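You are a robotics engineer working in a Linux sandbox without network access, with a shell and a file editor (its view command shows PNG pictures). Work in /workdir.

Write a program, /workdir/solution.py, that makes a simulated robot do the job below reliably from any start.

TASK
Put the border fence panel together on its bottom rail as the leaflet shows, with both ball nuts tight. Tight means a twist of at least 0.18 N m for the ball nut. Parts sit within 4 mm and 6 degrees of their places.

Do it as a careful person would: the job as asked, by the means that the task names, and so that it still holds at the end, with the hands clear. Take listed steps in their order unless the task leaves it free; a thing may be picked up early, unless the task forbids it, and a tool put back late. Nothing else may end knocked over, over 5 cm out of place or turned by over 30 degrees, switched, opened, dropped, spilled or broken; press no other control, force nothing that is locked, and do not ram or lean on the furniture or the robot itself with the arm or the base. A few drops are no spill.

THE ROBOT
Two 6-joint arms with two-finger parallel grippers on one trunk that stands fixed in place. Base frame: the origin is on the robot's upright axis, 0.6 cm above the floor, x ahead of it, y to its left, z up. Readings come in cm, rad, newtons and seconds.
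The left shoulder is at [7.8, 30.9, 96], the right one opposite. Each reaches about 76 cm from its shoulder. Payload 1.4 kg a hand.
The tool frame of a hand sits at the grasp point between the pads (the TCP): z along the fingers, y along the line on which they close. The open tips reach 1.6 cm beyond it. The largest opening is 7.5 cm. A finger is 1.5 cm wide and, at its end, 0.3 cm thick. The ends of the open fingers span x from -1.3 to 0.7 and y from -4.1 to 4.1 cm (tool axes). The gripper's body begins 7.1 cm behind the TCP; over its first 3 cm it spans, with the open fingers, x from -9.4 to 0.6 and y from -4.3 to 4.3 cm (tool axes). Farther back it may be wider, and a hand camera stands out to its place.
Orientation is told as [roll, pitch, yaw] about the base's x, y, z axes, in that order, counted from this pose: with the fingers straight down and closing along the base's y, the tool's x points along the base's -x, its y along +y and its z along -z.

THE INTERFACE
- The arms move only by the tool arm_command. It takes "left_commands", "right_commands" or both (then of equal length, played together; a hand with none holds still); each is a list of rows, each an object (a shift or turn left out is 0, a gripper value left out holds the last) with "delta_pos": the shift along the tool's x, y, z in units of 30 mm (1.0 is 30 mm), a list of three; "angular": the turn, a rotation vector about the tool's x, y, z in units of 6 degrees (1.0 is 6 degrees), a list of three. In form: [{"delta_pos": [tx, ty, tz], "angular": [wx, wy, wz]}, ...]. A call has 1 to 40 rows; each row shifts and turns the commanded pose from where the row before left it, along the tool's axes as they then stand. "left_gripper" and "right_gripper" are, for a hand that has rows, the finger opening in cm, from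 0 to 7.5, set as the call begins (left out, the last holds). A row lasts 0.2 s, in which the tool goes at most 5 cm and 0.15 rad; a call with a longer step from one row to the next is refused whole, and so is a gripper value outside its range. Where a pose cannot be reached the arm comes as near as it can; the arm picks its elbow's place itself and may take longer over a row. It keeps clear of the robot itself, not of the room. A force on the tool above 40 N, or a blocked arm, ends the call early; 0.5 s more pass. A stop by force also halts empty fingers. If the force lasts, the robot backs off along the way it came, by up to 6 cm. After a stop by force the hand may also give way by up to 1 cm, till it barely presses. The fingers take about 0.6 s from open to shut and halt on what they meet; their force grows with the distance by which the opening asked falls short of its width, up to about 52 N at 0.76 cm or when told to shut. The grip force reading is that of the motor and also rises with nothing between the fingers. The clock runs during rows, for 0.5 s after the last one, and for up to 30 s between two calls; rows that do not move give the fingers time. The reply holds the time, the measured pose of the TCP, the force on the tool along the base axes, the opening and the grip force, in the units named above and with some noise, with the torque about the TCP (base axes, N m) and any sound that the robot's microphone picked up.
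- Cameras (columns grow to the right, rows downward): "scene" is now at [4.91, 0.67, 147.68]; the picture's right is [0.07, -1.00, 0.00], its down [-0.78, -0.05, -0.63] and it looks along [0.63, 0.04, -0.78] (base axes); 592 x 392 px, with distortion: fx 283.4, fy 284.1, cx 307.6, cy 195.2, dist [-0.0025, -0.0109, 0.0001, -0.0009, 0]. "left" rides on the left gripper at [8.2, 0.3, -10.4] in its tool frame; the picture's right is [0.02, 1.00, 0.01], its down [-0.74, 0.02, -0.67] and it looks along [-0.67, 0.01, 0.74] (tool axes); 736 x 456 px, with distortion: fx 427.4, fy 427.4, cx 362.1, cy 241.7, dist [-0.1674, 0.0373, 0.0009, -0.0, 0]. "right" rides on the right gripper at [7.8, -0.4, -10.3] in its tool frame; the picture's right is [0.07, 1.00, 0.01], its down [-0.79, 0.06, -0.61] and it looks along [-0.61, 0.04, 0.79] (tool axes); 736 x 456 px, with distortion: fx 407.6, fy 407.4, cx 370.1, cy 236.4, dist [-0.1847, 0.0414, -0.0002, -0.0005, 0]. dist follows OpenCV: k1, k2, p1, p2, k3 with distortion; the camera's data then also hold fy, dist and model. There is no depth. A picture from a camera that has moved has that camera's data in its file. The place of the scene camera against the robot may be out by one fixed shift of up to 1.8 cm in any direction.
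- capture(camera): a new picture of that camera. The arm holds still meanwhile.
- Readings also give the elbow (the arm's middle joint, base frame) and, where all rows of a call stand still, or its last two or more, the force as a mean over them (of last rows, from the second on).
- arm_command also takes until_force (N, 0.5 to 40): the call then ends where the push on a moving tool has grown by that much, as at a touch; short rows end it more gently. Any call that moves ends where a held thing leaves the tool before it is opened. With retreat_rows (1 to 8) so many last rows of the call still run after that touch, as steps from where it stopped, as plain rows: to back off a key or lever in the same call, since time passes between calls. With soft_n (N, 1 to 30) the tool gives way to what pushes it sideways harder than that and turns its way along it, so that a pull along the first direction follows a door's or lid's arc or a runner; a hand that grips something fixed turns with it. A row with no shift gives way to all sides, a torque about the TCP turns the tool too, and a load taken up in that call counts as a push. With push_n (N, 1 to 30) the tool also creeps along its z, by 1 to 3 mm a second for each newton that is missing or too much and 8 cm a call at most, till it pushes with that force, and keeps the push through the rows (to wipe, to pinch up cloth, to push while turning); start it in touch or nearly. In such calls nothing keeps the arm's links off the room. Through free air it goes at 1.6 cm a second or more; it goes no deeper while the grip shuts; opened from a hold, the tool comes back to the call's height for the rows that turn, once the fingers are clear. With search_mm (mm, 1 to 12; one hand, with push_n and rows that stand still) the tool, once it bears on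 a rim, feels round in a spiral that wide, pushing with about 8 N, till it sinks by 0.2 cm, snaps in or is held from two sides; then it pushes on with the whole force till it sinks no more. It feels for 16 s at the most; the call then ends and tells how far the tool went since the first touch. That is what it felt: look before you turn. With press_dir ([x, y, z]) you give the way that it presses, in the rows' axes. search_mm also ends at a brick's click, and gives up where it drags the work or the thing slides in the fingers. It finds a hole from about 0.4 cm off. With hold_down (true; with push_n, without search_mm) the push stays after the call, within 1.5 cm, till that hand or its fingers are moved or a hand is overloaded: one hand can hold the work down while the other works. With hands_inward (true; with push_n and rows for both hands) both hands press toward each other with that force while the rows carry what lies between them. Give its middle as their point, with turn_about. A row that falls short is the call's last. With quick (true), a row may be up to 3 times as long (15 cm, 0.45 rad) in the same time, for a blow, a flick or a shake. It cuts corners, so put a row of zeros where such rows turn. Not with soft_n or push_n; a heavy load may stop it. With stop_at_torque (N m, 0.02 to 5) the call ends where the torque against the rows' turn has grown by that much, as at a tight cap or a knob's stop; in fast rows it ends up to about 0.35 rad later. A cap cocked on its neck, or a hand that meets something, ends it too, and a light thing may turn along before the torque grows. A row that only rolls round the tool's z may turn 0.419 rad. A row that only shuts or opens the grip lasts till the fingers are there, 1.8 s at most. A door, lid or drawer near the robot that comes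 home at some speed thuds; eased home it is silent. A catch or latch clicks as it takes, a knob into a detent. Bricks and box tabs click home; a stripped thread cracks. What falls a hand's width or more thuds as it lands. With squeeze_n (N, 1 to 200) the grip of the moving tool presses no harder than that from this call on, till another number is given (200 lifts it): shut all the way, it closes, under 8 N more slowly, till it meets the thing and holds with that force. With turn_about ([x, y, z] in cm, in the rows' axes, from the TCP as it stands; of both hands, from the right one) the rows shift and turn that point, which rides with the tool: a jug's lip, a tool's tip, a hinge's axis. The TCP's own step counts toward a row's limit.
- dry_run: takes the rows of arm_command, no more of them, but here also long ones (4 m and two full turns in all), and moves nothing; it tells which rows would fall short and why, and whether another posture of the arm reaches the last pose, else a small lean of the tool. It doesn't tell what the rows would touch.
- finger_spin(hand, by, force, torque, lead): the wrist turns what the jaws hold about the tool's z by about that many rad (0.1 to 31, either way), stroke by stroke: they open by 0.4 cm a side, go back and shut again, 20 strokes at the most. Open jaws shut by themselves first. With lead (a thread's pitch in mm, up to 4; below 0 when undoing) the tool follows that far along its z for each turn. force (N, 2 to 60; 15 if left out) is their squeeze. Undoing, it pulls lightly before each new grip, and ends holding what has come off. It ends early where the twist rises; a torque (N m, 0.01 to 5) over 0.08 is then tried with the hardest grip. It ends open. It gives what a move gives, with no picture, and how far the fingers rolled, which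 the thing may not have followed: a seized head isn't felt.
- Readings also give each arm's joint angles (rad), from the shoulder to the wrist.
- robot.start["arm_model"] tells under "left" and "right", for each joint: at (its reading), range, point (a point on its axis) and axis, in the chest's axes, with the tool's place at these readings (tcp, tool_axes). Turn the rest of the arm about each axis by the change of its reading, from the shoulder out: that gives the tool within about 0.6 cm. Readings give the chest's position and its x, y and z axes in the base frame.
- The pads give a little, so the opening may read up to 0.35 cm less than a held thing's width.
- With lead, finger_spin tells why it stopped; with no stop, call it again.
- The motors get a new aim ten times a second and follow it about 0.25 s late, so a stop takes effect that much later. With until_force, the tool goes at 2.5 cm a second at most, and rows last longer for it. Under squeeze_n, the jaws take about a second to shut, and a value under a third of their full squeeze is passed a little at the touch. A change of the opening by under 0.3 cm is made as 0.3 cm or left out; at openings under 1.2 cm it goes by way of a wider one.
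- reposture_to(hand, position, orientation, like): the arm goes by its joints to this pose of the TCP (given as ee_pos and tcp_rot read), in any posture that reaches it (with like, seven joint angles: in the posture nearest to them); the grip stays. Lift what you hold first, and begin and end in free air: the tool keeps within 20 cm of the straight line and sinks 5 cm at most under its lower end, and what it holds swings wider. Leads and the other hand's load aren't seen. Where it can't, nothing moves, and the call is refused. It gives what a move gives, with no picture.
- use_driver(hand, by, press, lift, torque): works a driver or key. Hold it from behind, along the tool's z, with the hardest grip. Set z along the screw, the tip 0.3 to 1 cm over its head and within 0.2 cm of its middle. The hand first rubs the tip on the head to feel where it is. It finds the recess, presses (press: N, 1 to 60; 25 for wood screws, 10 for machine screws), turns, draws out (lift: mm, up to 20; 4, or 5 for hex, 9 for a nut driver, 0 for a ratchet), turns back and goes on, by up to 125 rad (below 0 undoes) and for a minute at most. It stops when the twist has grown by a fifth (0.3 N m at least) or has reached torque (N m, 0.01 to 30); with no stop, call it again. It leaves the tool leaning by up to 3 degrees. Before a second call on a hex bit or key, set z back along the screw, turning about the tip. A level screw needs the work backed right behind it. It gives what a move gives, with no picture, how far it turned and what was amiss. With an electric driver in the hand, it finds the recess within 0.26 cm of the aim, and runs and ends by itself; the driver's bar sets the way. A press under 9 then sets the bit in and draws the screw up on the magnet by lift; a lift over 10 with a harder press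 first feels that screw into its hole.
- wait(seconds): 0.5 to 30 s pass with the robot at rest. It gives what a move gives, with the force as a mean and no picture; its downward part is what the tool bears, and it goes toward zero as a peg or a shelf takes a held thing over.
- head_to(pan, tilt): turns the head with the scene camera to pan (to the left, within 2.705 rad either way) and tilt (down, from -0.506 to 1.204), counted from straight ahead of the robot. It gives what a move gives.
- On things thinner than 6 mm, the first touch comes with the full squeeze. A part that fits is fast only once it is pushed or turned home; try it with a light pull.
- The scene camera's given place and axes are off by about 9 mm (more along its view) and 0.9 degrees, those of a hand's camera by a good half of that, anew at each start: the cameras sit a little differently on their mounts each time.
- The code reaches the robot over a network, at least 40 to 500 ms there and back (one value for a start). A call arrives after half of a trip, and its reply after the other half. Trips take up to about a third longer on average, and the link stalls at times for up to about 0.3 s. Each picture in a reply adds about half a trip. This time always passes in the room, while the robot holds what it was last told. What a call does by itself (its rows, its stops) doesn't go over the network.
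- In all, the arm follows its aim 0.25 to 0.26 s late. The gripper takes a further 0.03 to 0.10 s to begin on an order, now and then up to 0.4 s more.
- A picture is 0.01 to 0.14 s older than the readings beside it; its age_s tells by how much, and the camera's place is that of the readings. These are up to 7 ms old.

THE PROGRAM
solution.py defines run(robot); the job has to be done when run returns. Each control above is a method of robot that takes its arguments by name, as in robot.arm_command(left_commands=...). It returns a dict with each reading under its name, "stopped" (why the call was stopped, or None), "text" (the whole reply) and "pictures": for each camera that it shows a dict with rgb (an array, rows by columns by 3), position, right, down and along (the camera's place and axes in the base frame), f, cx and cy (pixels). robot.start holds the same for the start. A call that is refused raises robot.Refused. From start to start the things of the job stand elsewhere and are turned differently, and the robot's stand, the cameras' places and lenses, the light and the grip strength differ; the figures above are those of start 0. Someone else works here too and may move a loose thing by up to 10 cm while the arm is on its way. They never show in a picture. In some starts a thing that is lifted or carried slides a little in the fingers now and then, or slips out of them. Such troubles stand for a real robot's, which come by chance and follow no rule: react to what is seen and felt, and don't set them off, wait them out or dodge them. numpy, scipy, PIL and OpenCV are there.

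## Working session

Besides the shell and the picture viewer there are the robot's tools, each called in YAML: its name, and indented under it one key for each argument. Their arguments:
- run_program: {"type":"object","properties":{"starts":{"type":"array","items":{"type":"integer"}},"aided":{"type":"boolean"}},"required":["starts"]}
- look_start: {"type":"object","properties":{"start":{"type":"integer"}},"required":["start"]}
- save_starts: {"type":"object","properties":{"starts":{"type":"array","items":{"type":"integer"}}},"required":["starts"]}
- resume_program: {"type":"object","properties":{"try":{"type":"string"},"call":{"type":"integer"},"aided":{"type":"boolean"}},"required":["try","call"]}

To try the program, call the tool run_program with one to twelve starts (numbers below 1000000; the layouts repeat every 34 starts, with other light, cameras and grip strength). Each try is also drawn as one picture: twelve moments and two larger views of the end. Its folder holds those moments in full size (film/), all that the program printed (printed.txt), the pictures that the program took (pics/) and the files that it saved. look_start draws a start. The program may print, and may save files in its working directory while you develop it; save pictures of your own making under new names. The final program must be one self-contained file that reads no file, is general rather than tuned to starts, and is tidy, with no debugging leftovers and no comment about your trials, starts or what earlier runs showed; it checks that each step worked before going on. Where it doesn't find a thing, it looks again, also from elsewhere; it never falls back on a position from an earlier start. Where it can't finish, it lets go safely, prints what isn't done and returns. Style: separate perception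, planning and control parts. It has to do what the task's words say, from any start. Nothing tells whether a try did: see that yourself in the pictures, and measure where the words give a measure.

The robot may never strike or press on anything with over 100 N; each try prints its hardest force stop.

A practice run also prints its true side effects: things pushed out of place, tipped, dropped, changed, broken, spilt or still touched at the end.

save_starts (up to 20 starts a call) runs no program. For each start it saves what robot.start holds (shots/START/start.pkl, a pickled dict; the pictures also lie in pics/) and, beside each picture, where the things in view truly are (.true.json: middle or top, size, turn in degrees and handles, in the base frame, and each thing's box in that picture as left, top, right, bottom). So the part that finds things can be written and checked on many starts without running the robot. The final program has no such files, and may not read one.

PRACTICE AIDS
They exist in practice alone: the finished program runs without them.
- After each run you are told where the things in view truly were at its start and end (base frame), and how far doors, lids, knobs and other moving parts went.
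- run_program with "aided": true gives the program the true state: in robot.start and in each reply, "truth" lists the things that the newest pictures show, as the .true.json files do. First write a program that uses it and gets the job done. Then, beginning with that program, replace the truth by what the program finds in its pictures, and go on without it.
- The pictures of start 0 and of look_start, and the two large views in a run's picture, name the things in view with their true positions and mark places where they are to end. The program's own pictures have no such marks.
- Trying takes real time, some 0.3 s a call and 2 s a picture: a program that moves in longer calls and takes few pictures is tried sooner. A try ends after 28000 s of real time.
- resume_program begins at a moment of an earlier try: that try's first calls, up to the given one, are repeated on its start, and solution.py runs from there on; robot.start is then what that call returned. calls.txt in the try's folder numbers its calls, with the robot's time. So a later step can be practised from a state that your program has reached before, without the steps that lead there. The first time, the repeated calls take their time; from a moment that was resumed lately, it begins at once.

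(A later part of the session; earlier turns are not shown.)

```bash
cd /workdir/dev/src; cat 30*
```

```text
# =============================================================================
# Perception: one Kalman filter over the arms, the cameras and the parts
# =============================================================================

JITTER = 0.0015
USUAL_BENCH_HEIGHT = 74.0
SUSPECT, SEEN, SURE = 0, 1, 2
NEW_SIDE = np.cos(14 * DEG)


def fit_floor(seen, shape):
    """The covariance that is left in even the best fit, largest along the line of sight."""
    sight = np.r_[shape.centre - inverse(seen)[:3, 3], np.zeros(4)]
    spin = 0.0015 + 0.005 * norm(sight) / shape.extent[0] ** 2
    floor = np.diag(np.square([0.012] * 3 + [0.0015, 0.0015, spin, 0.002])) + 0.005 ** 2 * np.outer(sight, sight)
    return floor * (30 if shape.is_motley else 1)


class Frame:
    """An uncertain pose, in the world or riding on another frame."""

    def __init__(self, world, local, spread, parent=None):
        self.world, self.local, self.parent = world, local, parent
        self.slot = world.allot(self, spread)

    @property
    def pose(self):
        return self.local if self.parent is None else self.parent.pose @ self.local

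    def sensitivity(self):
        """This frame's twist for a unit error of each unknown of the filter."""
        if self.parent is None:
            rows = np.zeros((6, len(self.world.covariance)))
        else:
            rows = adjoint(inverse(self.local)) @ self.parent.sensitivity()
        rows[:, self.slot] += np.eye(6)
        return rows

    def correct(self, change):
        self.local = self.local @ from_twist(change)

    def loosen(self, spread, about=None):
        """Admits an unseen move, given as spreads in the axes of the world pose 'about'."""
        carry = np.eye(6) if about is None else adjoint(inverse(self.pose) @ about)
        self.world.covariance[self.slot, self.slot] += (carry * np.square(spread)) @ carry.T

    def reset(self, place, spread, about=None):
        self.local = place if self.parent is None else inverse(self.parent.pose) @ place
        self.world.covariance[self.slot, :] = self.world.covariance[:, self.slot] = 0
        self.loosen(spread, about)

    def ride_on(self, parent):
        place, rows = self.pose, self.sensitivity()
        self.parent, self.local = parent, place
        if parent is not None:
            self.local = inverse(parent.pose) @ place
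            rows -= adjoint(inverse(self.local)) @ parent.sensitivity()
        change = np.eye(len(self.world.covariance))
        change[self.slot] = rows
        self.world.covariance = change @ self.world.covariance @ change.T


class Part(Frame):
    """A thing on the bench. It has a seat once it is fitted.

    A loose part is only a suspect till a hand has seen it, and is sure once seen from a second side.
    """

    def __init__(self, world, kind, place, parent):
        super().__init__(world, inverse(parent.pose) @ place, np.zeros(6), parent)
        self.kind, self.shape, self.seat = kind, kind.shape, None
        self.certainty, self.first_bearing = SURE if kind in FIXTURES else SUSPECT, None
        world.parts.append(self)

    def note_sighting(self, camera):
        bearing = unit(camera.pose[:3, 3] - self.centre)
        if self.certainty == SUSPECT:
            self.certainty, self.first_bearing = SEEN, bearing
        elif self.certainty == SEEN and bearing @ self.first_bearing < NEW_SIDE:
            self.certainty = SURE

    @property
    def size(self):
        return self.world.size_of(self.kind)

    @property
    def centre(self):
        return self.point(*self.shape.centre)

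    @property
    def is_held(self):
        return isinstance(self.parent, Arm)

    @property
    def is_loose(self):
        return self.kind in LOOSE_KINDS and not (self.seat or self.is_held)

    def upset(self, far):
        """Admits that it may have slid in the fingers, or been pushed along the bench, by about so far."""
        if self.is_held:
            self.loosen(far * np.array([0.6, 0.03, 0.6, 0.03, 0.2, 0.03]), self.parent.pose)
        else:
            turning = min(2 * far / self.shape.extent[0], 0.3 if self.kind in FIXTURES else 0.5)
            self.loosen([far, far, 0.01, 0.001, 0.001, turning], shift(*self.centre))

    def point(self, x=0.0, y=0.0, z=0.0):
        return apply(self.pose, self.size * np.array([x, y, z]))


class Arm:
    """Where an arm truly is, given its readings and its estimated errors.

    Each joint is off by a constant, by sag under gravity, by flex under the
    motor's effort, by backlash, and by a little jitter that is new at each move.
    """

    def __init__(self, world, name, reply, shot):
        self.world, self.name = world, name
        self.nominal_foot = shift(6, 30 * SIDES[name], 96)
        self.foot = Frame(world, self.nominal_foot, np.zeros(6))
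        self.foot.loosen([1.2, 0.8, 0.6, 0.012, 0.015, 0.005], shift(40, 15 * SIDES[name], 78))
        self.errors = np.array([[0] * 6, [0, 0, 0, 0.008, 0.008, 0], [-0.06] * 6, [-0.002] * 6, [0] * 6], float)
        self.slot = world.allot(self, np.ravel([
            [0.01, 0.01, 0.012, 0.045, 0.03, 0.035], [0, 0.001, 0.002, 0.014, 0.014, 0.014],
            [0.06] * 6, [0.002] * 6, [JITTER] * 6]))
        self.command, self.lens = None, Picture(shot)
        self.read(reply)
        mount = inverse(self.nominal_foot @ forward(self.joints)) @ self.lens.told_pose
        self.camera = Frame(world, mount, [0.45, 0.45, 0.55, 0.005, 0.005, 0.005], self)

    def read(self, reply):
        axes = Rotation.from_euler("xyz", reply[f"{self.name}_tcp_rot"]).as_matrix()
        tool = inverse(self.nominal_foot) @ pose(axes, reply[f"{self.name}_ee_pos"]) @ FINGERS_DOWN
        side, raw = SIDES[self.name], reply[f"{self.name}_joint angles"]
        joints = np.array([-side * raw[0], raw[1], raw[3] - QUARTER, raw[4], side * (raw[5] - QUARTER), -side * raw[6]])
        links, weights = link_frames(joints), np.repeat([0.05, 0.5], 3)
        twists = joint_twists(links, links[6]) * weights[:, None]
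        miss = to_twist(inverse(links[6]) @ tool) * weights
        joints += np.linalg.solve(twists.T @ twists + np.eye(6), twists.T @ miss).clip(-0.002, 0.002)
        if self.command is None:
            self.command = joints
        else:
            self._renew_jitter(np.abs(joints - self.joints))
        self.joints = joints
        self.opening = reply[f"{self.name}_finger_gap"]
        self.force = np.array(reply.get(f"{self.name}_mean force", reply[f"{self.name}_ft_force"]))
        self.moment = np.array(reply[f"{self.name}_moment"])

    def _renew_jitter(self, travel):
        kept = np.exp(-np.maximum(travel - 0.001, 0) / 0.08)
        slot = np.arange(self.slot.stop - 6, self.slot.stop)
        covariance = self.world.covariance
        covariance[slot, :] *= kept[:, None]
        covariance[:, slot] *= kept
        covariance[slot, slot] += (1 - kept ** 2) * JITTER ** 2
        self.errors[4] *= kept

    @staticmethod
    def _error_terms(joints, effort):
        sag, ones = gravity_torques(joints), np.ones_like(joints)
        return np.stack([ones, sag, effort * ones, np.tanh(effort / 0.004 - sag / 0.05), ones], axis=-2)

    def deviation(self, joints, effort=0.0):
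        return (self._error_terms(joints, effort) * self.errors).sum(axis=-2)

    def links(self, joints, effort=0.0):
        return self.foot.pose @ link_frames(joints + self.deviation(joints, effort))

    @property
    def effort(self):
        return np.clip(self.command - self.joints, -0.08, 0.08)

    @property
    def pose(self):
        return self.links(self.joints, self.effort)[6]

    @property
    def load(self):
        return next((part for part in self.world.parts if part.parent is self), None)

    def solve(self, tool):
        """The joint readings at which the tool truly has this pose."""
        true = solve_joints(inverse(self.foot.pose) @ tool)
        return true - self.deviation(true)

    def sensitivity(self):
        links = self.links(self.joints, self.effort)
        rows = adjoint(inverse(links[6]) @ self.foot.pose) @ self.foot.sensitivity()
        twists = joint_twists(links, links[6])
        rows[:, self.slot] = np.hstack([twists * term for term in self._error_terms(self.joints, self.effort)])
        return rows

    def correct(self, change):
        self.errors += change.reshape(self.errors.shape)

    def spheres(self, joints, opening, cargo=None):
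        """Centres and radii of spheres that cover the arm, and a cargo given in tool axes."""
        hand = hand_spheres(opening, self.camera.local)
        if cargo is not None:
            hand = np.r_[hand, cargo]
        links = self.links(joints)
        frames = links[..., LINK_SPHERES[:, 0].astype(int), :3, :]
        on_links = np.einsum("...kij,kj->...ki", frames[..., :3], LINK_SPHERES[:, 1:4]) + frames[..., 3]
        on_hand = hand[:, :3] @ np.swapaxes(links[..., 6, :3, :3], -1, -2) + links[..., 6, None, :3, 3]
        return np.concatenate([on_links, on_hand], axis=-2), np.r_[LINK_SPHERES[:, 4], hand[:, 3]]


class KitSize:
    """The factor by which all parts differ from their nominal size."""

    def __init__(self, world):
        self.value = 1.0
        self.slot = world.allot(self, [0.04])

    def correct(self, change):
        self.value *= np.exp(change[0])


class World:
    """All that is known about where things are, with one joint covariance."""

    def __init__(self):
        self.covariance = np.zeros((0, 0))
        self.members, self.parts, self.clutter = [], [], []
        self.arms, self.head, self.rail, self.front = {}, None, None, None
        self.kit = KitSize(self)
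        self.table = Frame(self, shift(z=USUAL_BENCH_HEIGHT), [0, 0, 1.5, 0.002, 0.002, 0])

    @property
    def size(self):
        return self.kit.value

    @property
    def bench(self):
        return self.table.pose[2, 3]

    def size_of(self, kind):
        return 1.0 if kind is LEAFLET else self.size

    def allot(self, member, spread):
        start = len(self.covariance)
        self.covariance = np.pad(self.covariance, (0, len(spread)))
        self.covariance[start:, start:] = np.diag(np.square(spread))
        self.members.append(member)
        return slice(start, start + len(spread))

    def forget(self, part):
        self.parts.remove(part)
        self.members.remove(part)
        self.covariance = np.delete(np.delete(self.covariance, part.slot, 0), part.slot, 1)
        for member in self.members:
            if member.slot.start > part.slot.start:
                member.slot = slice(member.slot.start - 6, member.slot.stop - 6)

    def other(self, arm):
        return next(each for each in self.arms.values() if each is not arm)

    def of_kind(self, *kinds):
        return [part for part in self.parts if part.kind in kinds]

    def missing(self, *kinds, certainty=SEEN):
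        return sum(kind.count for kind in kinds) - sum(part.certainty >= certainty for part in self.of_kind(*kinds))

    @property
    def suspects(self):
        return [part for part in self.parts if part.certainty == SUSPECT]

    def inside_boards(self, points):
        """How far the points lie inside the edge of a board; negative off the boards."""
        depth = np.full(np.shape(points)[:-1], -99.0)
        for board in self.of_kind(RACK, BOARD):
            local, (low, high) = apply(inverse(board.pose), points)[..., :2], board.shape.boxes[0, :, :2] * self.size
            depth = np.maximum(depth, np.minimum(high - local, local - low).min(axis=-1))
        return depth

    def inside_bench(self, points):
        """How far the points lie inside that part of the bench on which the kit is laid out."""
        along, back, _ = np.moveaxis(apply(inverse(self.front), points), -1, 0)
        return np.minimum(68 - np.abs(along), np.minimum(back, 66 - back))

    def support(self, points):
        """Height of the bench, or of a board on it, under the points."""
        return self.bench + BOARD_THICKNESS * self.size * (self.inside_boards(points) > 0)

    def on_rail(self, x, z):
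        return self.rail.pose @ shift(x * self.size, 0, z * self.size)

    def absorb(self, rows, information, pull):
        """Kalman update by evidence, in information form, on rows @ error."""
        cross = self.covariance @ rows.T
        gain = cross @ np.linalg.inv(np.eye(len(rows)) + information @ rows @ cross)
        self.covariance -= gain @ information @ cross.T
        self.covariance = (self.covariance + self.covariance.T) / 2
        change = gain @ pull
        for member in self.members:
            member.correct(change[member.slot])

    def constrain(self, rows, misses, spreads):
        weights = np.diag(1 / np.square(spreads))
        self.absorb(np.atleast_2d(rows), weights, weights @ misses)

    @staticmethod
    def relative_rows(frame, reference):
        """The twist of a frame against a reference frame, for each unknown of the filter."""
        return frame.sensitivity() - adjoint(inverse(frame.pose) @ reference.pose) @ reference.sensitivity()

    def doubt(self, frame, reference, point):
        """Covariance, in world axes, of a point riding on a frame, against a reference frame."""
        rows = (adjoint(shift(*-point) @ frame.pose) @ self.relative_rows(frame, reference))[:3]
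        return rows @ self.covariance @ rows.T

    def seize(self, arm, part):
        """The fingers have shut on a part: it now rides on the tool, midway between them and square to them."""
        part.ride_on(arm)
        part.loosen([0.05, 0.3, 0.05, 0.04, 0.015, 0.04], arm.pose)
        height = BALL_HEIGHT * self.size if part.kind is NUT else inverse(part.local)[2, 3]
        middle = apply(part.local, (inverse(part.local)[0, 3] * (part.kind is TOP_RAIL), 0, height))
        rows = adjoint(shift(*-middle) @ part.local) @ self.relative_rows(part, arm)
        if part.kind is NUT:
            return self.constrain(rows[1], [-middle[1]], [0.03])
        face = part.local[:3, np.abs(part.local[1, :2]).argmax()]
        face = face * np.sign(face[1])
        return self.constrain(rows[[1, 3, 5]], [-middle[1], -face[2], face[0]], [0.03, 0.015, 0.015])

    def screen(self, eye, owner, ignore=()):
        """What may block the view from the pose 'eye' of a camera on the arm 'owner'."""
        to_eye = inverse(eye)
        solids = [(to_eye @ part.pose, part.shape.slabs[int(part.kind is RACK):] * part.size, 0.06)
                  for part in self.parts if part not in ignore and part.kind is not BOARD]
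        solids.append((to_eye, ROBOT_BODY.slabs[:1], 0.0))
        spheres = [np.zeros((0, 4))]
        for arm in self.arms.values():
            hand = inverse(arm.camera.local) if arm is owner else to_eye @ arm.pose
            if arm not in ignore:
                solids.append((hand, hand_shape(arm.opening).slabs, 0.1 if arm is owner else 0.3))
            if arm is not owner:
                centres, radii = arm.spheres(arm.joints, arm.opening)
                spheres.append(np.c_[apply(to_eye, centres), radii + 0.3][radii > 0.78])
        return Screen(solids, np.vstack(spheres))

    def in_view(self, lens, eye, owner, points, ignore=()):
        seen = apply(inverse(eye), points)
        return lens.shows(seen) & ~self.screen(eye, owner, ignore).hides(seen)

    def share_in_view(self, lens, eye, owner, part, ignore=()):
        """How much of a part a camera sees. A bar cannot be told without its top."""
        shape = part.shape
        points = apply(part.pose, np.r_[shape.core, [UP * (shape.extent[2] + 0.5)]] * part.size)
        shown = self.in_view(lens, eye, owner, points, [part, *ignore])
        return shown[:-1].mean() * (shown[-1] or part.kind not in BARS)

    def match(self, picture, camera, thing):
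        """Fits a part, or an arm's fingers, to a picture. Changes nothing."""
        is_part = isinstance(thing, Part)
        rows = np.r_[self.relative_rows(thing, camera), np.zeros((1, len(self.covariance)))]
        rows[6, self.kit.slot] = is_part
        shape, size = (thing.shape, thing.size) if is_part else (hand_shape(thing.opening), 1.0)
        seen = inverse(camera.pose) @ thing.pose
        floor = fit_floor(seen, shape)
        screen = self.screen(camera.pose, camera.parent, [thing] + self.suspects * (camera is not self.head))
        fit = OutlineFitter(picture, shape, seen, size, rows @ self.covariance @ rows.T + floor, screen).fit()
        if fit:
            fit.rows, fit.floor = rows, floor
        return fit

    def accept(self, fit):
        soften = np.linalg.inv(np.eye(7) + fit.information @ fit.floor)
        self.absorb(fit.rows, soften @ fit.information, soften @ fit.pull)

    def measure(self, picture, camera, thing, merit=0.55, upset=0.0):
        """Updates the filter by a sighting of enough merit, trying also if the thing was upset by so far.

        Gives the fit, or None if the thing is out of view.
        """
        fit = self.match(picture, camera, thing)
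        if fit and upset and fit.merit < 0.85:
            before = self.covariance.copy()
            thing.upset(upset)
            moved = self.match(picture, camera, thing)
            if moved and moved.shown > 0.6 * fit.shown and moved.merit > max(0.62, fit.merit + 0.12):
                fit = moved
            else:
                self.covariance = before
        if fit and fit.merit >= merit:
            self.accept(fit)
        return fit

    def tie(self, part, camera):
        """Notes no more of a sighting than that the part lies on that line of sight."""
        sight = inverse(part.pose)[:3, :3] @ (part.pose[:3, 3] - camera.pose[:3, 3])
        across = np.linalg.svd(sight[None])[2][1:]
        self.constrain(across @ self.relative_rows(part, camera)[:3], [0, 0], [0.4, 0.4])
```

```bash
cd /workdir/dev/src; cat 40*
```

```text
# =============================================================================
# Perception: finding things whose places are not known
# =============================================================================

CLOSE_VIEW = 42.0
LOOK_ALIKES = ((POST,), (PLAIN, TWISTED), (TOP_RAIL,), (FINIAL,), (SHOE, NUT))


def bench_grid(world, step, low=(14, -85), high=(95, 85)):
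    """Points on the bench and its boards, as far as an arm can reach and a little more."""
    xs, ys = np.meshgrid(*(np.arange(first, last, step) for first, last in zip(low, high)))
    points = np.c_[xs.ravel(), ys.ravel(), np.zeros(xs.size)]
    points = points[np.hypot(points[:, 0] - 6, np.abs(points[:, 1]) - 30) < 90]
    points[:, 2] = world.support(points)
    return points


@dataclass
class Guess:
    """Where a thing may be, with spreads in world axes about its middle, and what it stands in or on."""
    kind: Kind
    place: np.ndarray
    spread: tuple
    holder: Frame
    merit: float = 0.0


class Finder:
    """Searches one picture: first by colour, then by edges, and last by fitting the outline."""

    def __init__(self, world, picture, camera):
        self.world, self.picture, self.camera = world, picture, camera
        self.is_close = camera is not world.head
        self.pixel = 1.15 * (camera.pose[2, 3] - world.bench + 4) / picture.focal
        self.edges = picture.edge_maps((0, 0), picture.valid.shape[::-1])
        self.warmth, self.masks = self._colours()

    @property
    def unknown(self):
        """From close by, what is only suspected is found anew."""
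        return self.world.suspects if self.is_close else []

    def pixels(self, points):
        return self.picture.project(apply(inverse(self.camera.pose), points))

    def cells(self, points):
        """Row and column of the points; those outside the picture fall on its rim."""
        pixels, (rows, columns) = self.pixels(points) + 0.5, self.picture.valid.shape
        return pixels[..., 1].clip(0, rows - 1).astype(int), pixels[..., 0].clip(0, columns - 1).astype(int)

    def window(self, width):
        return np.ones((int(width / self.pixel) | 1,) * 2, np.uint8)

    def uncovered(self, boards=False):
        """Which pixels show neither the robot nor a known thing."""
        world, eye, mask = self.world, self.camera.pose, self.picture.valid.astype(np.uint8)
        solids = [apply(part.pose, solid * part.size) for part in world.parts if part not in self.unknown
                  for solid in part.shape.solids[int(part.kind in (RACK, BOARD) and not boards):]]
        solids += [apply(world.table.pose, list(itertools.product(*zip(low + (0, 2, 1), high - (0, 2, 3)))))
                   for low, high in world.clutter] + ROBOT_BODY.solids[:1]
        for arm in world.arms.values():
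            solids += [apply(arm.pose, solid) for solid in hand_shape(arm.opening).solids]
            if arm is not self.camera.parent:
                solids += [centre + ring(0, radius + 0.5, sides=12) @ eye[:3, :3].T
                           for centre, radius in zip(*arm.spheres(arm.joints, arm.opening))]
        for solid in solids:
            if ((solid - eye[:3, 3]) @ eye[:3, 2]).min() > 1:
                cv2.fillConvexPoly(mask, cv2.convexHull(np.round(self.pixels(solid)).astype(np.int32)), 0)
        return cv2.erode(mask, np.ones((3, 3), np.uint8)) > 0

    def _colours(self):
        """How warm each pixel is and which material it may show, judged against the colour of the bench."""
        rgb = cv2.GaussianBlur(self.picture.rgb, (0, 0), 0.7)
        spots = bench_grid(self.world, 1.0, (28, -60), (80, 60))
        cells = self.cells(spots[self.world.inside_boards(spots) < 0])
        samples = rgb[cells][self.uncovered()[cells]]
        red, green, blue = samples.T
        samples = samples[(green > 55) & (2 * green > red + blue) & (red < 1.35 * blue)]
        shade = rgb / (np.median(samples, axis=0) if len(samples) > 20 else np.median(rgb)) + 0.03
        red, green, blue = np.moveaxis(shade, 2, 0)
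        light, warmth = shade.mean(axis=2), (red - blue) / (red + blue)
        purple = cv2.GaussianBlur((red + blue - 2 * green) / (3 * light), (0, 0), 0.7)
        darkness = light / cv2.morphologyEx(light, cv2.MORPH_CLOSE, self.window(9))
        glow = warmth - cv2.morphologyEx(warmth, cv2.MORPH_OPEN, self.window(5))
        iron = ((darkness < 0.75) & (warmth < 0.12)) | ((darkness < 0.5) & (warmth < 0.3))
        return warmth, {
            "iron": iron, "steel": iron | ((purple > 0.012) & (warmth < 0.15) & (light < 1.3)),
            "brass": (warmth > 0.3) & (glow > 0.07) & (purple < 0.05), "wood": warmth > 0.14,
            "paper": cv2.erode(darkness, self.window(8)) < 0.75,
            "bench": (np.abs(warmth) < 0.08) & (darkness > 0.6) & (light > 0.35)}

    def colour_shares(self, spots, offsets, mask, least):
        """Which spots have enough of these offsets on the mask: 1 is right, -1 wrong and 0 covered."""
        index, right, wrong = np.arange(len(spots)), np.zeros(len(spots)), np.zeros(len(spots))
        for some in np.split(offsets, (1, 4)):
            values = mask[self.cells(spots[index, None] + some)]
            right[index] += (values > 0).sum(axis=1)
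            wrong[index] += (values < 0).sum(axis=1)
            index = index[wrong[index] <= 2 + right[index]]
        shares = right / (right + wrong + 1)
        return np.where((right > 0.35 * len(offsets)) & (shares > least), shares, 0)

    def edge_merits(self, kind, turned, spots, edges):
        """How well the outline of a thing with these axes meets the picture's edges at each spot."""
        size, merits = self.world.size_of(kind), np.zeros(len(spots))
        tiles = np.floor(spots[:, :2] / (60 * self.pixel)) @ (1, 1000)
        for tile in np.unique(tiles):
            some = spots[tiles == tile]
            seen = inverse(self.camera.pose) @ shift(*some.mean(axis=0)) @ turned
            points, normals = OutlineFitter(self.picture, kind.shape, seen, size, np.eye(7), Screen()).outline(np.zeros(7))
            if len(points) > 15:
                few = np.searchsorted(np.cumsum(emphasis(normals)), np.linspace(0.01, 0.99, 50))
                ways = np.round(np.arctan2(normals[few, 1], normals[few, 0]) / np.pi * EDGE_DIRECTIONS).astype(int)
                cells = self.cells(some[:, None] + apply(turned, points[few] * size))
                merits[tiles == tile] = edges[(ways % EDGE_DIRECTIONS, *cells)].mean(axis=1)
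        return merits

    def spots_for(self, kind, step):
        spots, eye = bench_grid(self.world, step), self.camera.pose[:3, 3]
        if kind in LOOSE_KINDS:
            spots = spots[self.world.inside_bench(spots) > -0.5]
            for leaflet in self.world.of_kind(LEAFLET):
                along, back, _ = apply(inverse(leaflet.pose), spots).T
                spots = spots[(np.abs(along) > 19) | (back < 0)]
        else:
            spots[:, 2] = self.world.bench
            if kind is not BOTTOM_RAIL:
                spots = spots[norm(spots - self.world.rail.centre) < 48]
        return spots[norm(spots - eye) < CLOSE_VIEW + kind.shape.extent.max() / 2] if self.is_close else spots

    def guesses(self, kind, leaning, most):
        """The likeliest places for a thing of this kind that rests with this lean."""
        world, size = self.world, self.world.size_of(kind)
        rest = kind.resting(leaning, size)
        length = np.abs(rest[:2, :3] * kind.shape.extent).max()
        step = max(0.3, length / 45)
        turn_step = min(2 * step / length, 0.3 if self.is_close else 0.4)
        if kind.period > np.pi:
            yaws = heading(world.rail.pose) + np.arange(-0.6, 0.6, turn_step)
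        else:
            yaws = np.arange(0, kind.period if np.sin(leaning) < 0.1 else 2 * np.pi, turn_step) - np.pi
        mask = np.where(self.masks[kind.material], 1, -1).astype(np.int8) * self.uncovered(kind is BOARD)
        edges = np.array([cv2.dilate(each, self.window(1.3 * step)) for each in self.edges])
        spots = self.spots_for(kind, step) + 0.6 * UP * (kind is TOP_RAIL)
        near_material = cv2.dilate((mask > 0).astype(np.uint8), self.window(1 + length / 10))
        spots = spots[near_material[self.cells(spots + apply(rest, kind.shape.centre * size))] > 0]
        found = [np.zeros((0, 5))]
        for yaw in yaws:
            turned = turn(Z, yaw) @ rest
            shares = self.colour_shares(spots, apply(turned, kind.shape.core * size), mask, 0.6)
            good = np.flatnonzero(shares)
            merits = self.edge_merits(kind, turned, spots[good], edges) + 0.3 * shares[good]
            found.append(np.c_[spots[good], np.full(len(good), yaw), merits])
        found, chosen = np.concatenate(found), []
        while len(found) and len(chosen) < most and found[:, 4].max() > 0.45:
            best = found[found[:, 4].argmax()]
            chosen.append(best)
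            is_crowded = sum(norm(each[:2] - best[:2]) < 2 for each in chosen) > self.is_close
            is_alike = is_crowded | (np.abs(wrap(found[:, 3] - best[3], np.ptp(yaws) + turn_step)) < 1.5 * turn_step)
            found = found[~((norm(found[:, :2] - best[:2]) < 2) & is_alike)]
        return [Guess(kind, shift(*each[:3]) @ turn(Z, each[3]) @ rest,
                      self.spread_at(kind, each[:3], step, turn_step), world.table) for each in chosen]

    def spread_at(self, kind, spot, step, turn_step):
        """Small things may lean on a board's edge, and the top rail on whatever is under it."""
        height, tilt = 0.03, 0.003
        if kind is TOP_RAIL:
            height, tilt = 0.6, 0.05
        elif kind is LEAFLET:
            tilt = 0.03
        elif kind in (SHOE, NUT, FINIAL):
            height, tilt = (0.35, 0.17) if abs(self.world.inside_boards(spot)) < 2 else (0.04, 0.015)
        return step, step, height, tilt, tilt, 0.6 * turn_step

    def rack_guesses(self, kind):
        holes = [(x, 0) for x in RACK_POSTS] if kind is POST else [(x, RACK_DEPTH) for x in RACK_PICKETS]
        return [Guess(kind, rack.pose @ shift(*self.world.size * np.r_[hole, RACK_FLOOR]),
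                      (0.15, 0.15, 0.05, 0.006, 0.006, 0.01), rack) for rack in self.world.of_kind(RACK) for hole in holes]

    def all_guesses(self, kind):
        leans = (0, *kind.leans) if self.is_close or kind is not SHOE else (0,)
        guesses = [guess for leaning in leans for guess in self.guesses(kind, leaning, 2 + 2 * kind.count)]
        return guesses + (self.rack_guesses(kind) if kind in BARS else [])

    def share_in_view(self, part):
        return self.world.share_in_view(self.picture, self.camera.pose, self.camera.parent, part, self.unknown)

    def share_on_material(self, part, mask=True):
        points = apply(part.pose, part.shape.core * self.world.size)
        return (self.masks[part.kind.material] & mask)[self.cells(points)].mean()

    def is_gone(self, part, mask=True):
        """Whether the picture clearly shows that nothing of the kind is where the part should be."""
        is_near = not self.is_close or norm(part.centre - self.camera.pose[:3, 3]) < CLOSE_VIEW
        return is_near and self.share_in_view(part) > 0.8 and self.share_on_material(part, mask) < 0.15

    def block_redness(self, rack):
        """How much redder the blocks of a rack in this pose look than its board."""
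        rows = [(0, RACK_TOP), (RACK_DEPTH, RACK_TOP), (-6, BOARD_THICKNESS), (-9, BOARD_THICKNESS)]
        points = np.array([(x, y, z) for y, z in rows for x in np.linspace(-6.5, 6.5, 20)])
        red, green, _ = self.picture.rgb[self.cells(apply(rack, points * self.world.size))].T
        blocks, board = np.percentile(((red - green) / (red + green + 1)).reshape(2, -1), 70, axis=1)
        return blocks - board

    def try_out(self, guess, least=np.inf):
        """Fits a guess and notes its merit. With enough of it, the thing joins the world."""
        world, kind = self.world, guess.kind
        others = [other for other in world.of_kind(*LOOSE_KINDS) if other not in self.unknown and not other.is_held]
        part = Part(world, kind, guess.place, guess.holder)
        part.loosen(guess.spread, shift(*part.centre))
        share = self.share_in_view(part)
        fit = world.match(self.picture, self.camera, part) if share > (0.5 if self.is_close else 0.3) else None
        guess.merit = 0
        if fit and fit.shown > 0.4:
            centre = apply(part.pose @ from_twist(fit.change), part.shape.centre * world.size)
            if kind in FIXTURES or all(
                    norm((centre - other.centre)[:2]) > 0.42 * (kind.width + other.kind.width) for other in others):
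                is_unusual = lean(guess.place) > 0.5 and kind is not NUT
                guess.merit = fit.merit - 0.3 * (1 - fit.shown) - 0.12 * is_unusual
        if fit and kind is RACK:
            guess.merit += np.clip(5 * self.block_redness(part.pose @ from_twist(fit.change)), 0, 0.3) - 0.3
        if guess.merit < least:
            return world.forget(part)
        if guess.holder is world.table:
            part.loosen((8, 8, 0, 0, 0, 0.3 * (kind in FIXTURES)), shift(*part.centre))
        if self.is_close or kind is TOP_RAIL:
            part.note_sighting(self.camera)
        if part.certainty and kind not in (LEAFLET, BOARD):
            return world.accept(fit)
        part.correct(fit.change)
        return world.tie(part, self.camera)

    def lacks(self, kinds):
        """From afar, look-alikes are only told apart by their number, and one too many is kept in mind."""
        if self.is_close or not self.world.missing(*kinds):
            return self.world.missing(*kinds) > 0
        return len(self.world.of_kind(*kinds)) < sum(kind.count for kind in kinds) + (SHOE in kinds)

    def find(self, kinds, guesses, least):
        """Adopts the best of the guesses, as long as the kit lacks things of these kinds."""
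        guesses = list(guesses) if self.lacks(kinds) else []
        for guess in guesses:
            self.try_out(guess)
        for guess in sorted(guesses, key=lambda each: -each.merit):
            if guess.merit > least and self.lacks([guess.kind] if self.is_close else kinds):
                self.try_out(guess, least)

    def find_front(self):
        """The bench's front edge, as a frame before the rail with x along the edge and y onto the bench."""
        yaws, gaps = (each.ravel() for each in np.meshgrid(np.arange(-0.6, 0.6, 0.01), np.arange(12, 40, 0.3)))
        frames = self.world.rail.pose @ turn(Z, yaws) @ shift(y=-gaps)
        along, inward, _, middle = np.moveaxis(frames[:, None, :3], -1, 0)
        line = middle + along * np.linspace(-62, 62, 50)[:, None]
        run = self.pixels(line[:, 30]) - self.pixels(line[:, 20])
        ways = np.round(np.arctan2(run[:, 0], -run[:, 1]) / np.pi * EDGE_DIRECTIONS).astype(int) % EDGE_DIRECTIONS
        on_bench = sum(self.masks["bench"][self.cells(line + depth * inward)] for depth in (1, 2.5, 4.5)) / 3
        shown = self.uncovered()[self.cells(line)]
        contrast = norm(self.picture.rgb[self.cells(line + inward)] - self.picture.rgb[self.cells(line - inward)])
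        merits = self.edges[(ways[:, None], *self.cells(line))] * on_bench ** 2 * contrast / (contrast + 15)
        return frames[np.argmax((merits * shown).sum(axis=1) / (shown.sum(axis=1) + 8) - 0.004 * gaps)]

    def _trace_side(self, board, frame, side, slack, shown):
        """How far the board reaches toward one side of a frame, and how clearly its edge shows there."""
        size, (low, high) = self.world.size, board.shape.boxes[0, :, :2]
        reach, ahead, _, behind = np.roll(np.r_[high, -low], -side) * size
        frame = frame @ turn(Z, side * QUARTER)
        height = BOARD_THICKNESS * size * (apply(inverse(frame), self.camera.pose[:3, 3])[0] < reach)
        outs = np.arange(reach - slack, reach + slack, 0.08)
        points = apply(frame, shift(outs[:, None], np.linspace(1.5 - behind, ahead - 1.5, 30), height)[..., :3, 3])
        inner, outer, beyond = (self.picture.sample(self.pixels(points + out * frame[:3, 0]), self.warmth)
                                for out in (-1.5 * self.pixel, 1.5 * self.pixel, 4.0))
        usable = shown[self.cells(points)]
        steps = (inner - np.abs(outer)).clip(0, 0.4) * (outer < 0.6 * inner) * np.where(beyond < 0.6 * inner, 1, 0.4)
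        steps = (steps * usable).sum(axis=1) / (usable.sum(axis=1) + 6)
        return (outs[steps.argmax()] if steps.max() > 0.07 else reach) / size, steps.max()

    def trace_boards(self, slack):
        """Finds the edges of the boards, whose sizes vary, within this distance of where they are thought to be."""
        shown = self.uncovered()
        for board in self.world.of_kind(RACK, BOARD):
            yaws = np.arange(-0.2, 0.2, 0.01) if board.kind is BOARD and not self.is_close else [0.0]
            sides = np.array([[self._trace_side(board, board.pose @ turn(Z, yaw), side, slack, shown)
                               for side in range(4)] for yaw in yaws])
            best = sides[..., 1].sum(axis=1).argmax()
            board.correct([0, 0, 0, 0, 0, yaws[best]])
            if board.kind is RACK:
                sides[best, ::2, 0] = RACK.shape.extent[0] / 2
            board.shape = board_shape(sides[best, :, 0], board.kind is RACK)

    def find_fixtures(self):
        world = self.world
        for kind in FIXTURES:
            if world.missing(kind) and (world.rail or kind is BOTTOM_RAIL):
                self.find([kind], self.guesses(kind, 0, 4), 0.2 if kind is LEAFLET else 0.3)
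            world.rail = next(iter(world.of_kind(BOTTOM_RAIL)), None)
        self.trace_boards(7)
        if world.rail and world.front is None:
            world.front = self.find_front()
            self.find_clutter()

    def find_clutter(self):
        """Notes the cloths, which are all that is large, warm in colour and not a board."""
        cloth = (self.masks["wood"] & self.uncovered(boards=True)).astype(np.uint8)
        cloth = cv2.morphologyEx(cv2.morphologyEx(cloth, cv2.MORPH_CLOSE, self.window(1.5)), cv2.MORPH_OPEN, self.window(5))
        spots = bench_grid(self.world, 2.5)
        spots = spots[(cloth[self.cells(spots + 2 * UP)] > 0) & (np.abs(spots[:, 1]) > 15)]
        for x in np.unique(spots[:, 0]):
            ys = np.sort(spots[spots[:, 0] == x, 1])
            for run in np.split(ys, np.flatnonzero(np.diff(ys) > 3) + 1):
                self.world.clutter.append((np.r_[x - 1.2, run[0] - 0.5, 0], np.r_[x + 1.2, run[-1] + 0.5, 6]))

    def find_parts(self):
        """Finds what the kit lacks, and drops the suspects that this explains or refutes."""
        world, least = self.world, 0.62 if self.is_close else 0.5
        for part in world.suspects if not self.is_close else []:
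            world.forget(part)
        for kinds in LOOK_ALIKES:
            if kinds[0] in BARS:
                self.find(kinds, (guess for kind in kinds for guess in self.rack_guesses(kind)), least + 0.1)
        for kinds in LOOK_ALIKES:
            self.find(kinds, (guess for kind in kinds for guess in self.all_guesses(kind)), least)
        unexplained = self.uncovered()
        for part in world.suspects:
            kinds = next(kinds for kinds in LOOK_ALIKES if part.kind in kinds)
            is_found = any(other.certainty and norm(other.centre - part.centre) < 2.5 for other in world.of_kind(*kinds))
            is_spare = not world.missing(*kinds, certainty=SURE)
            if is_found or is_spare or (self.is_close and self.is_gone(part, unexplained)):
                world.forget(part)
```

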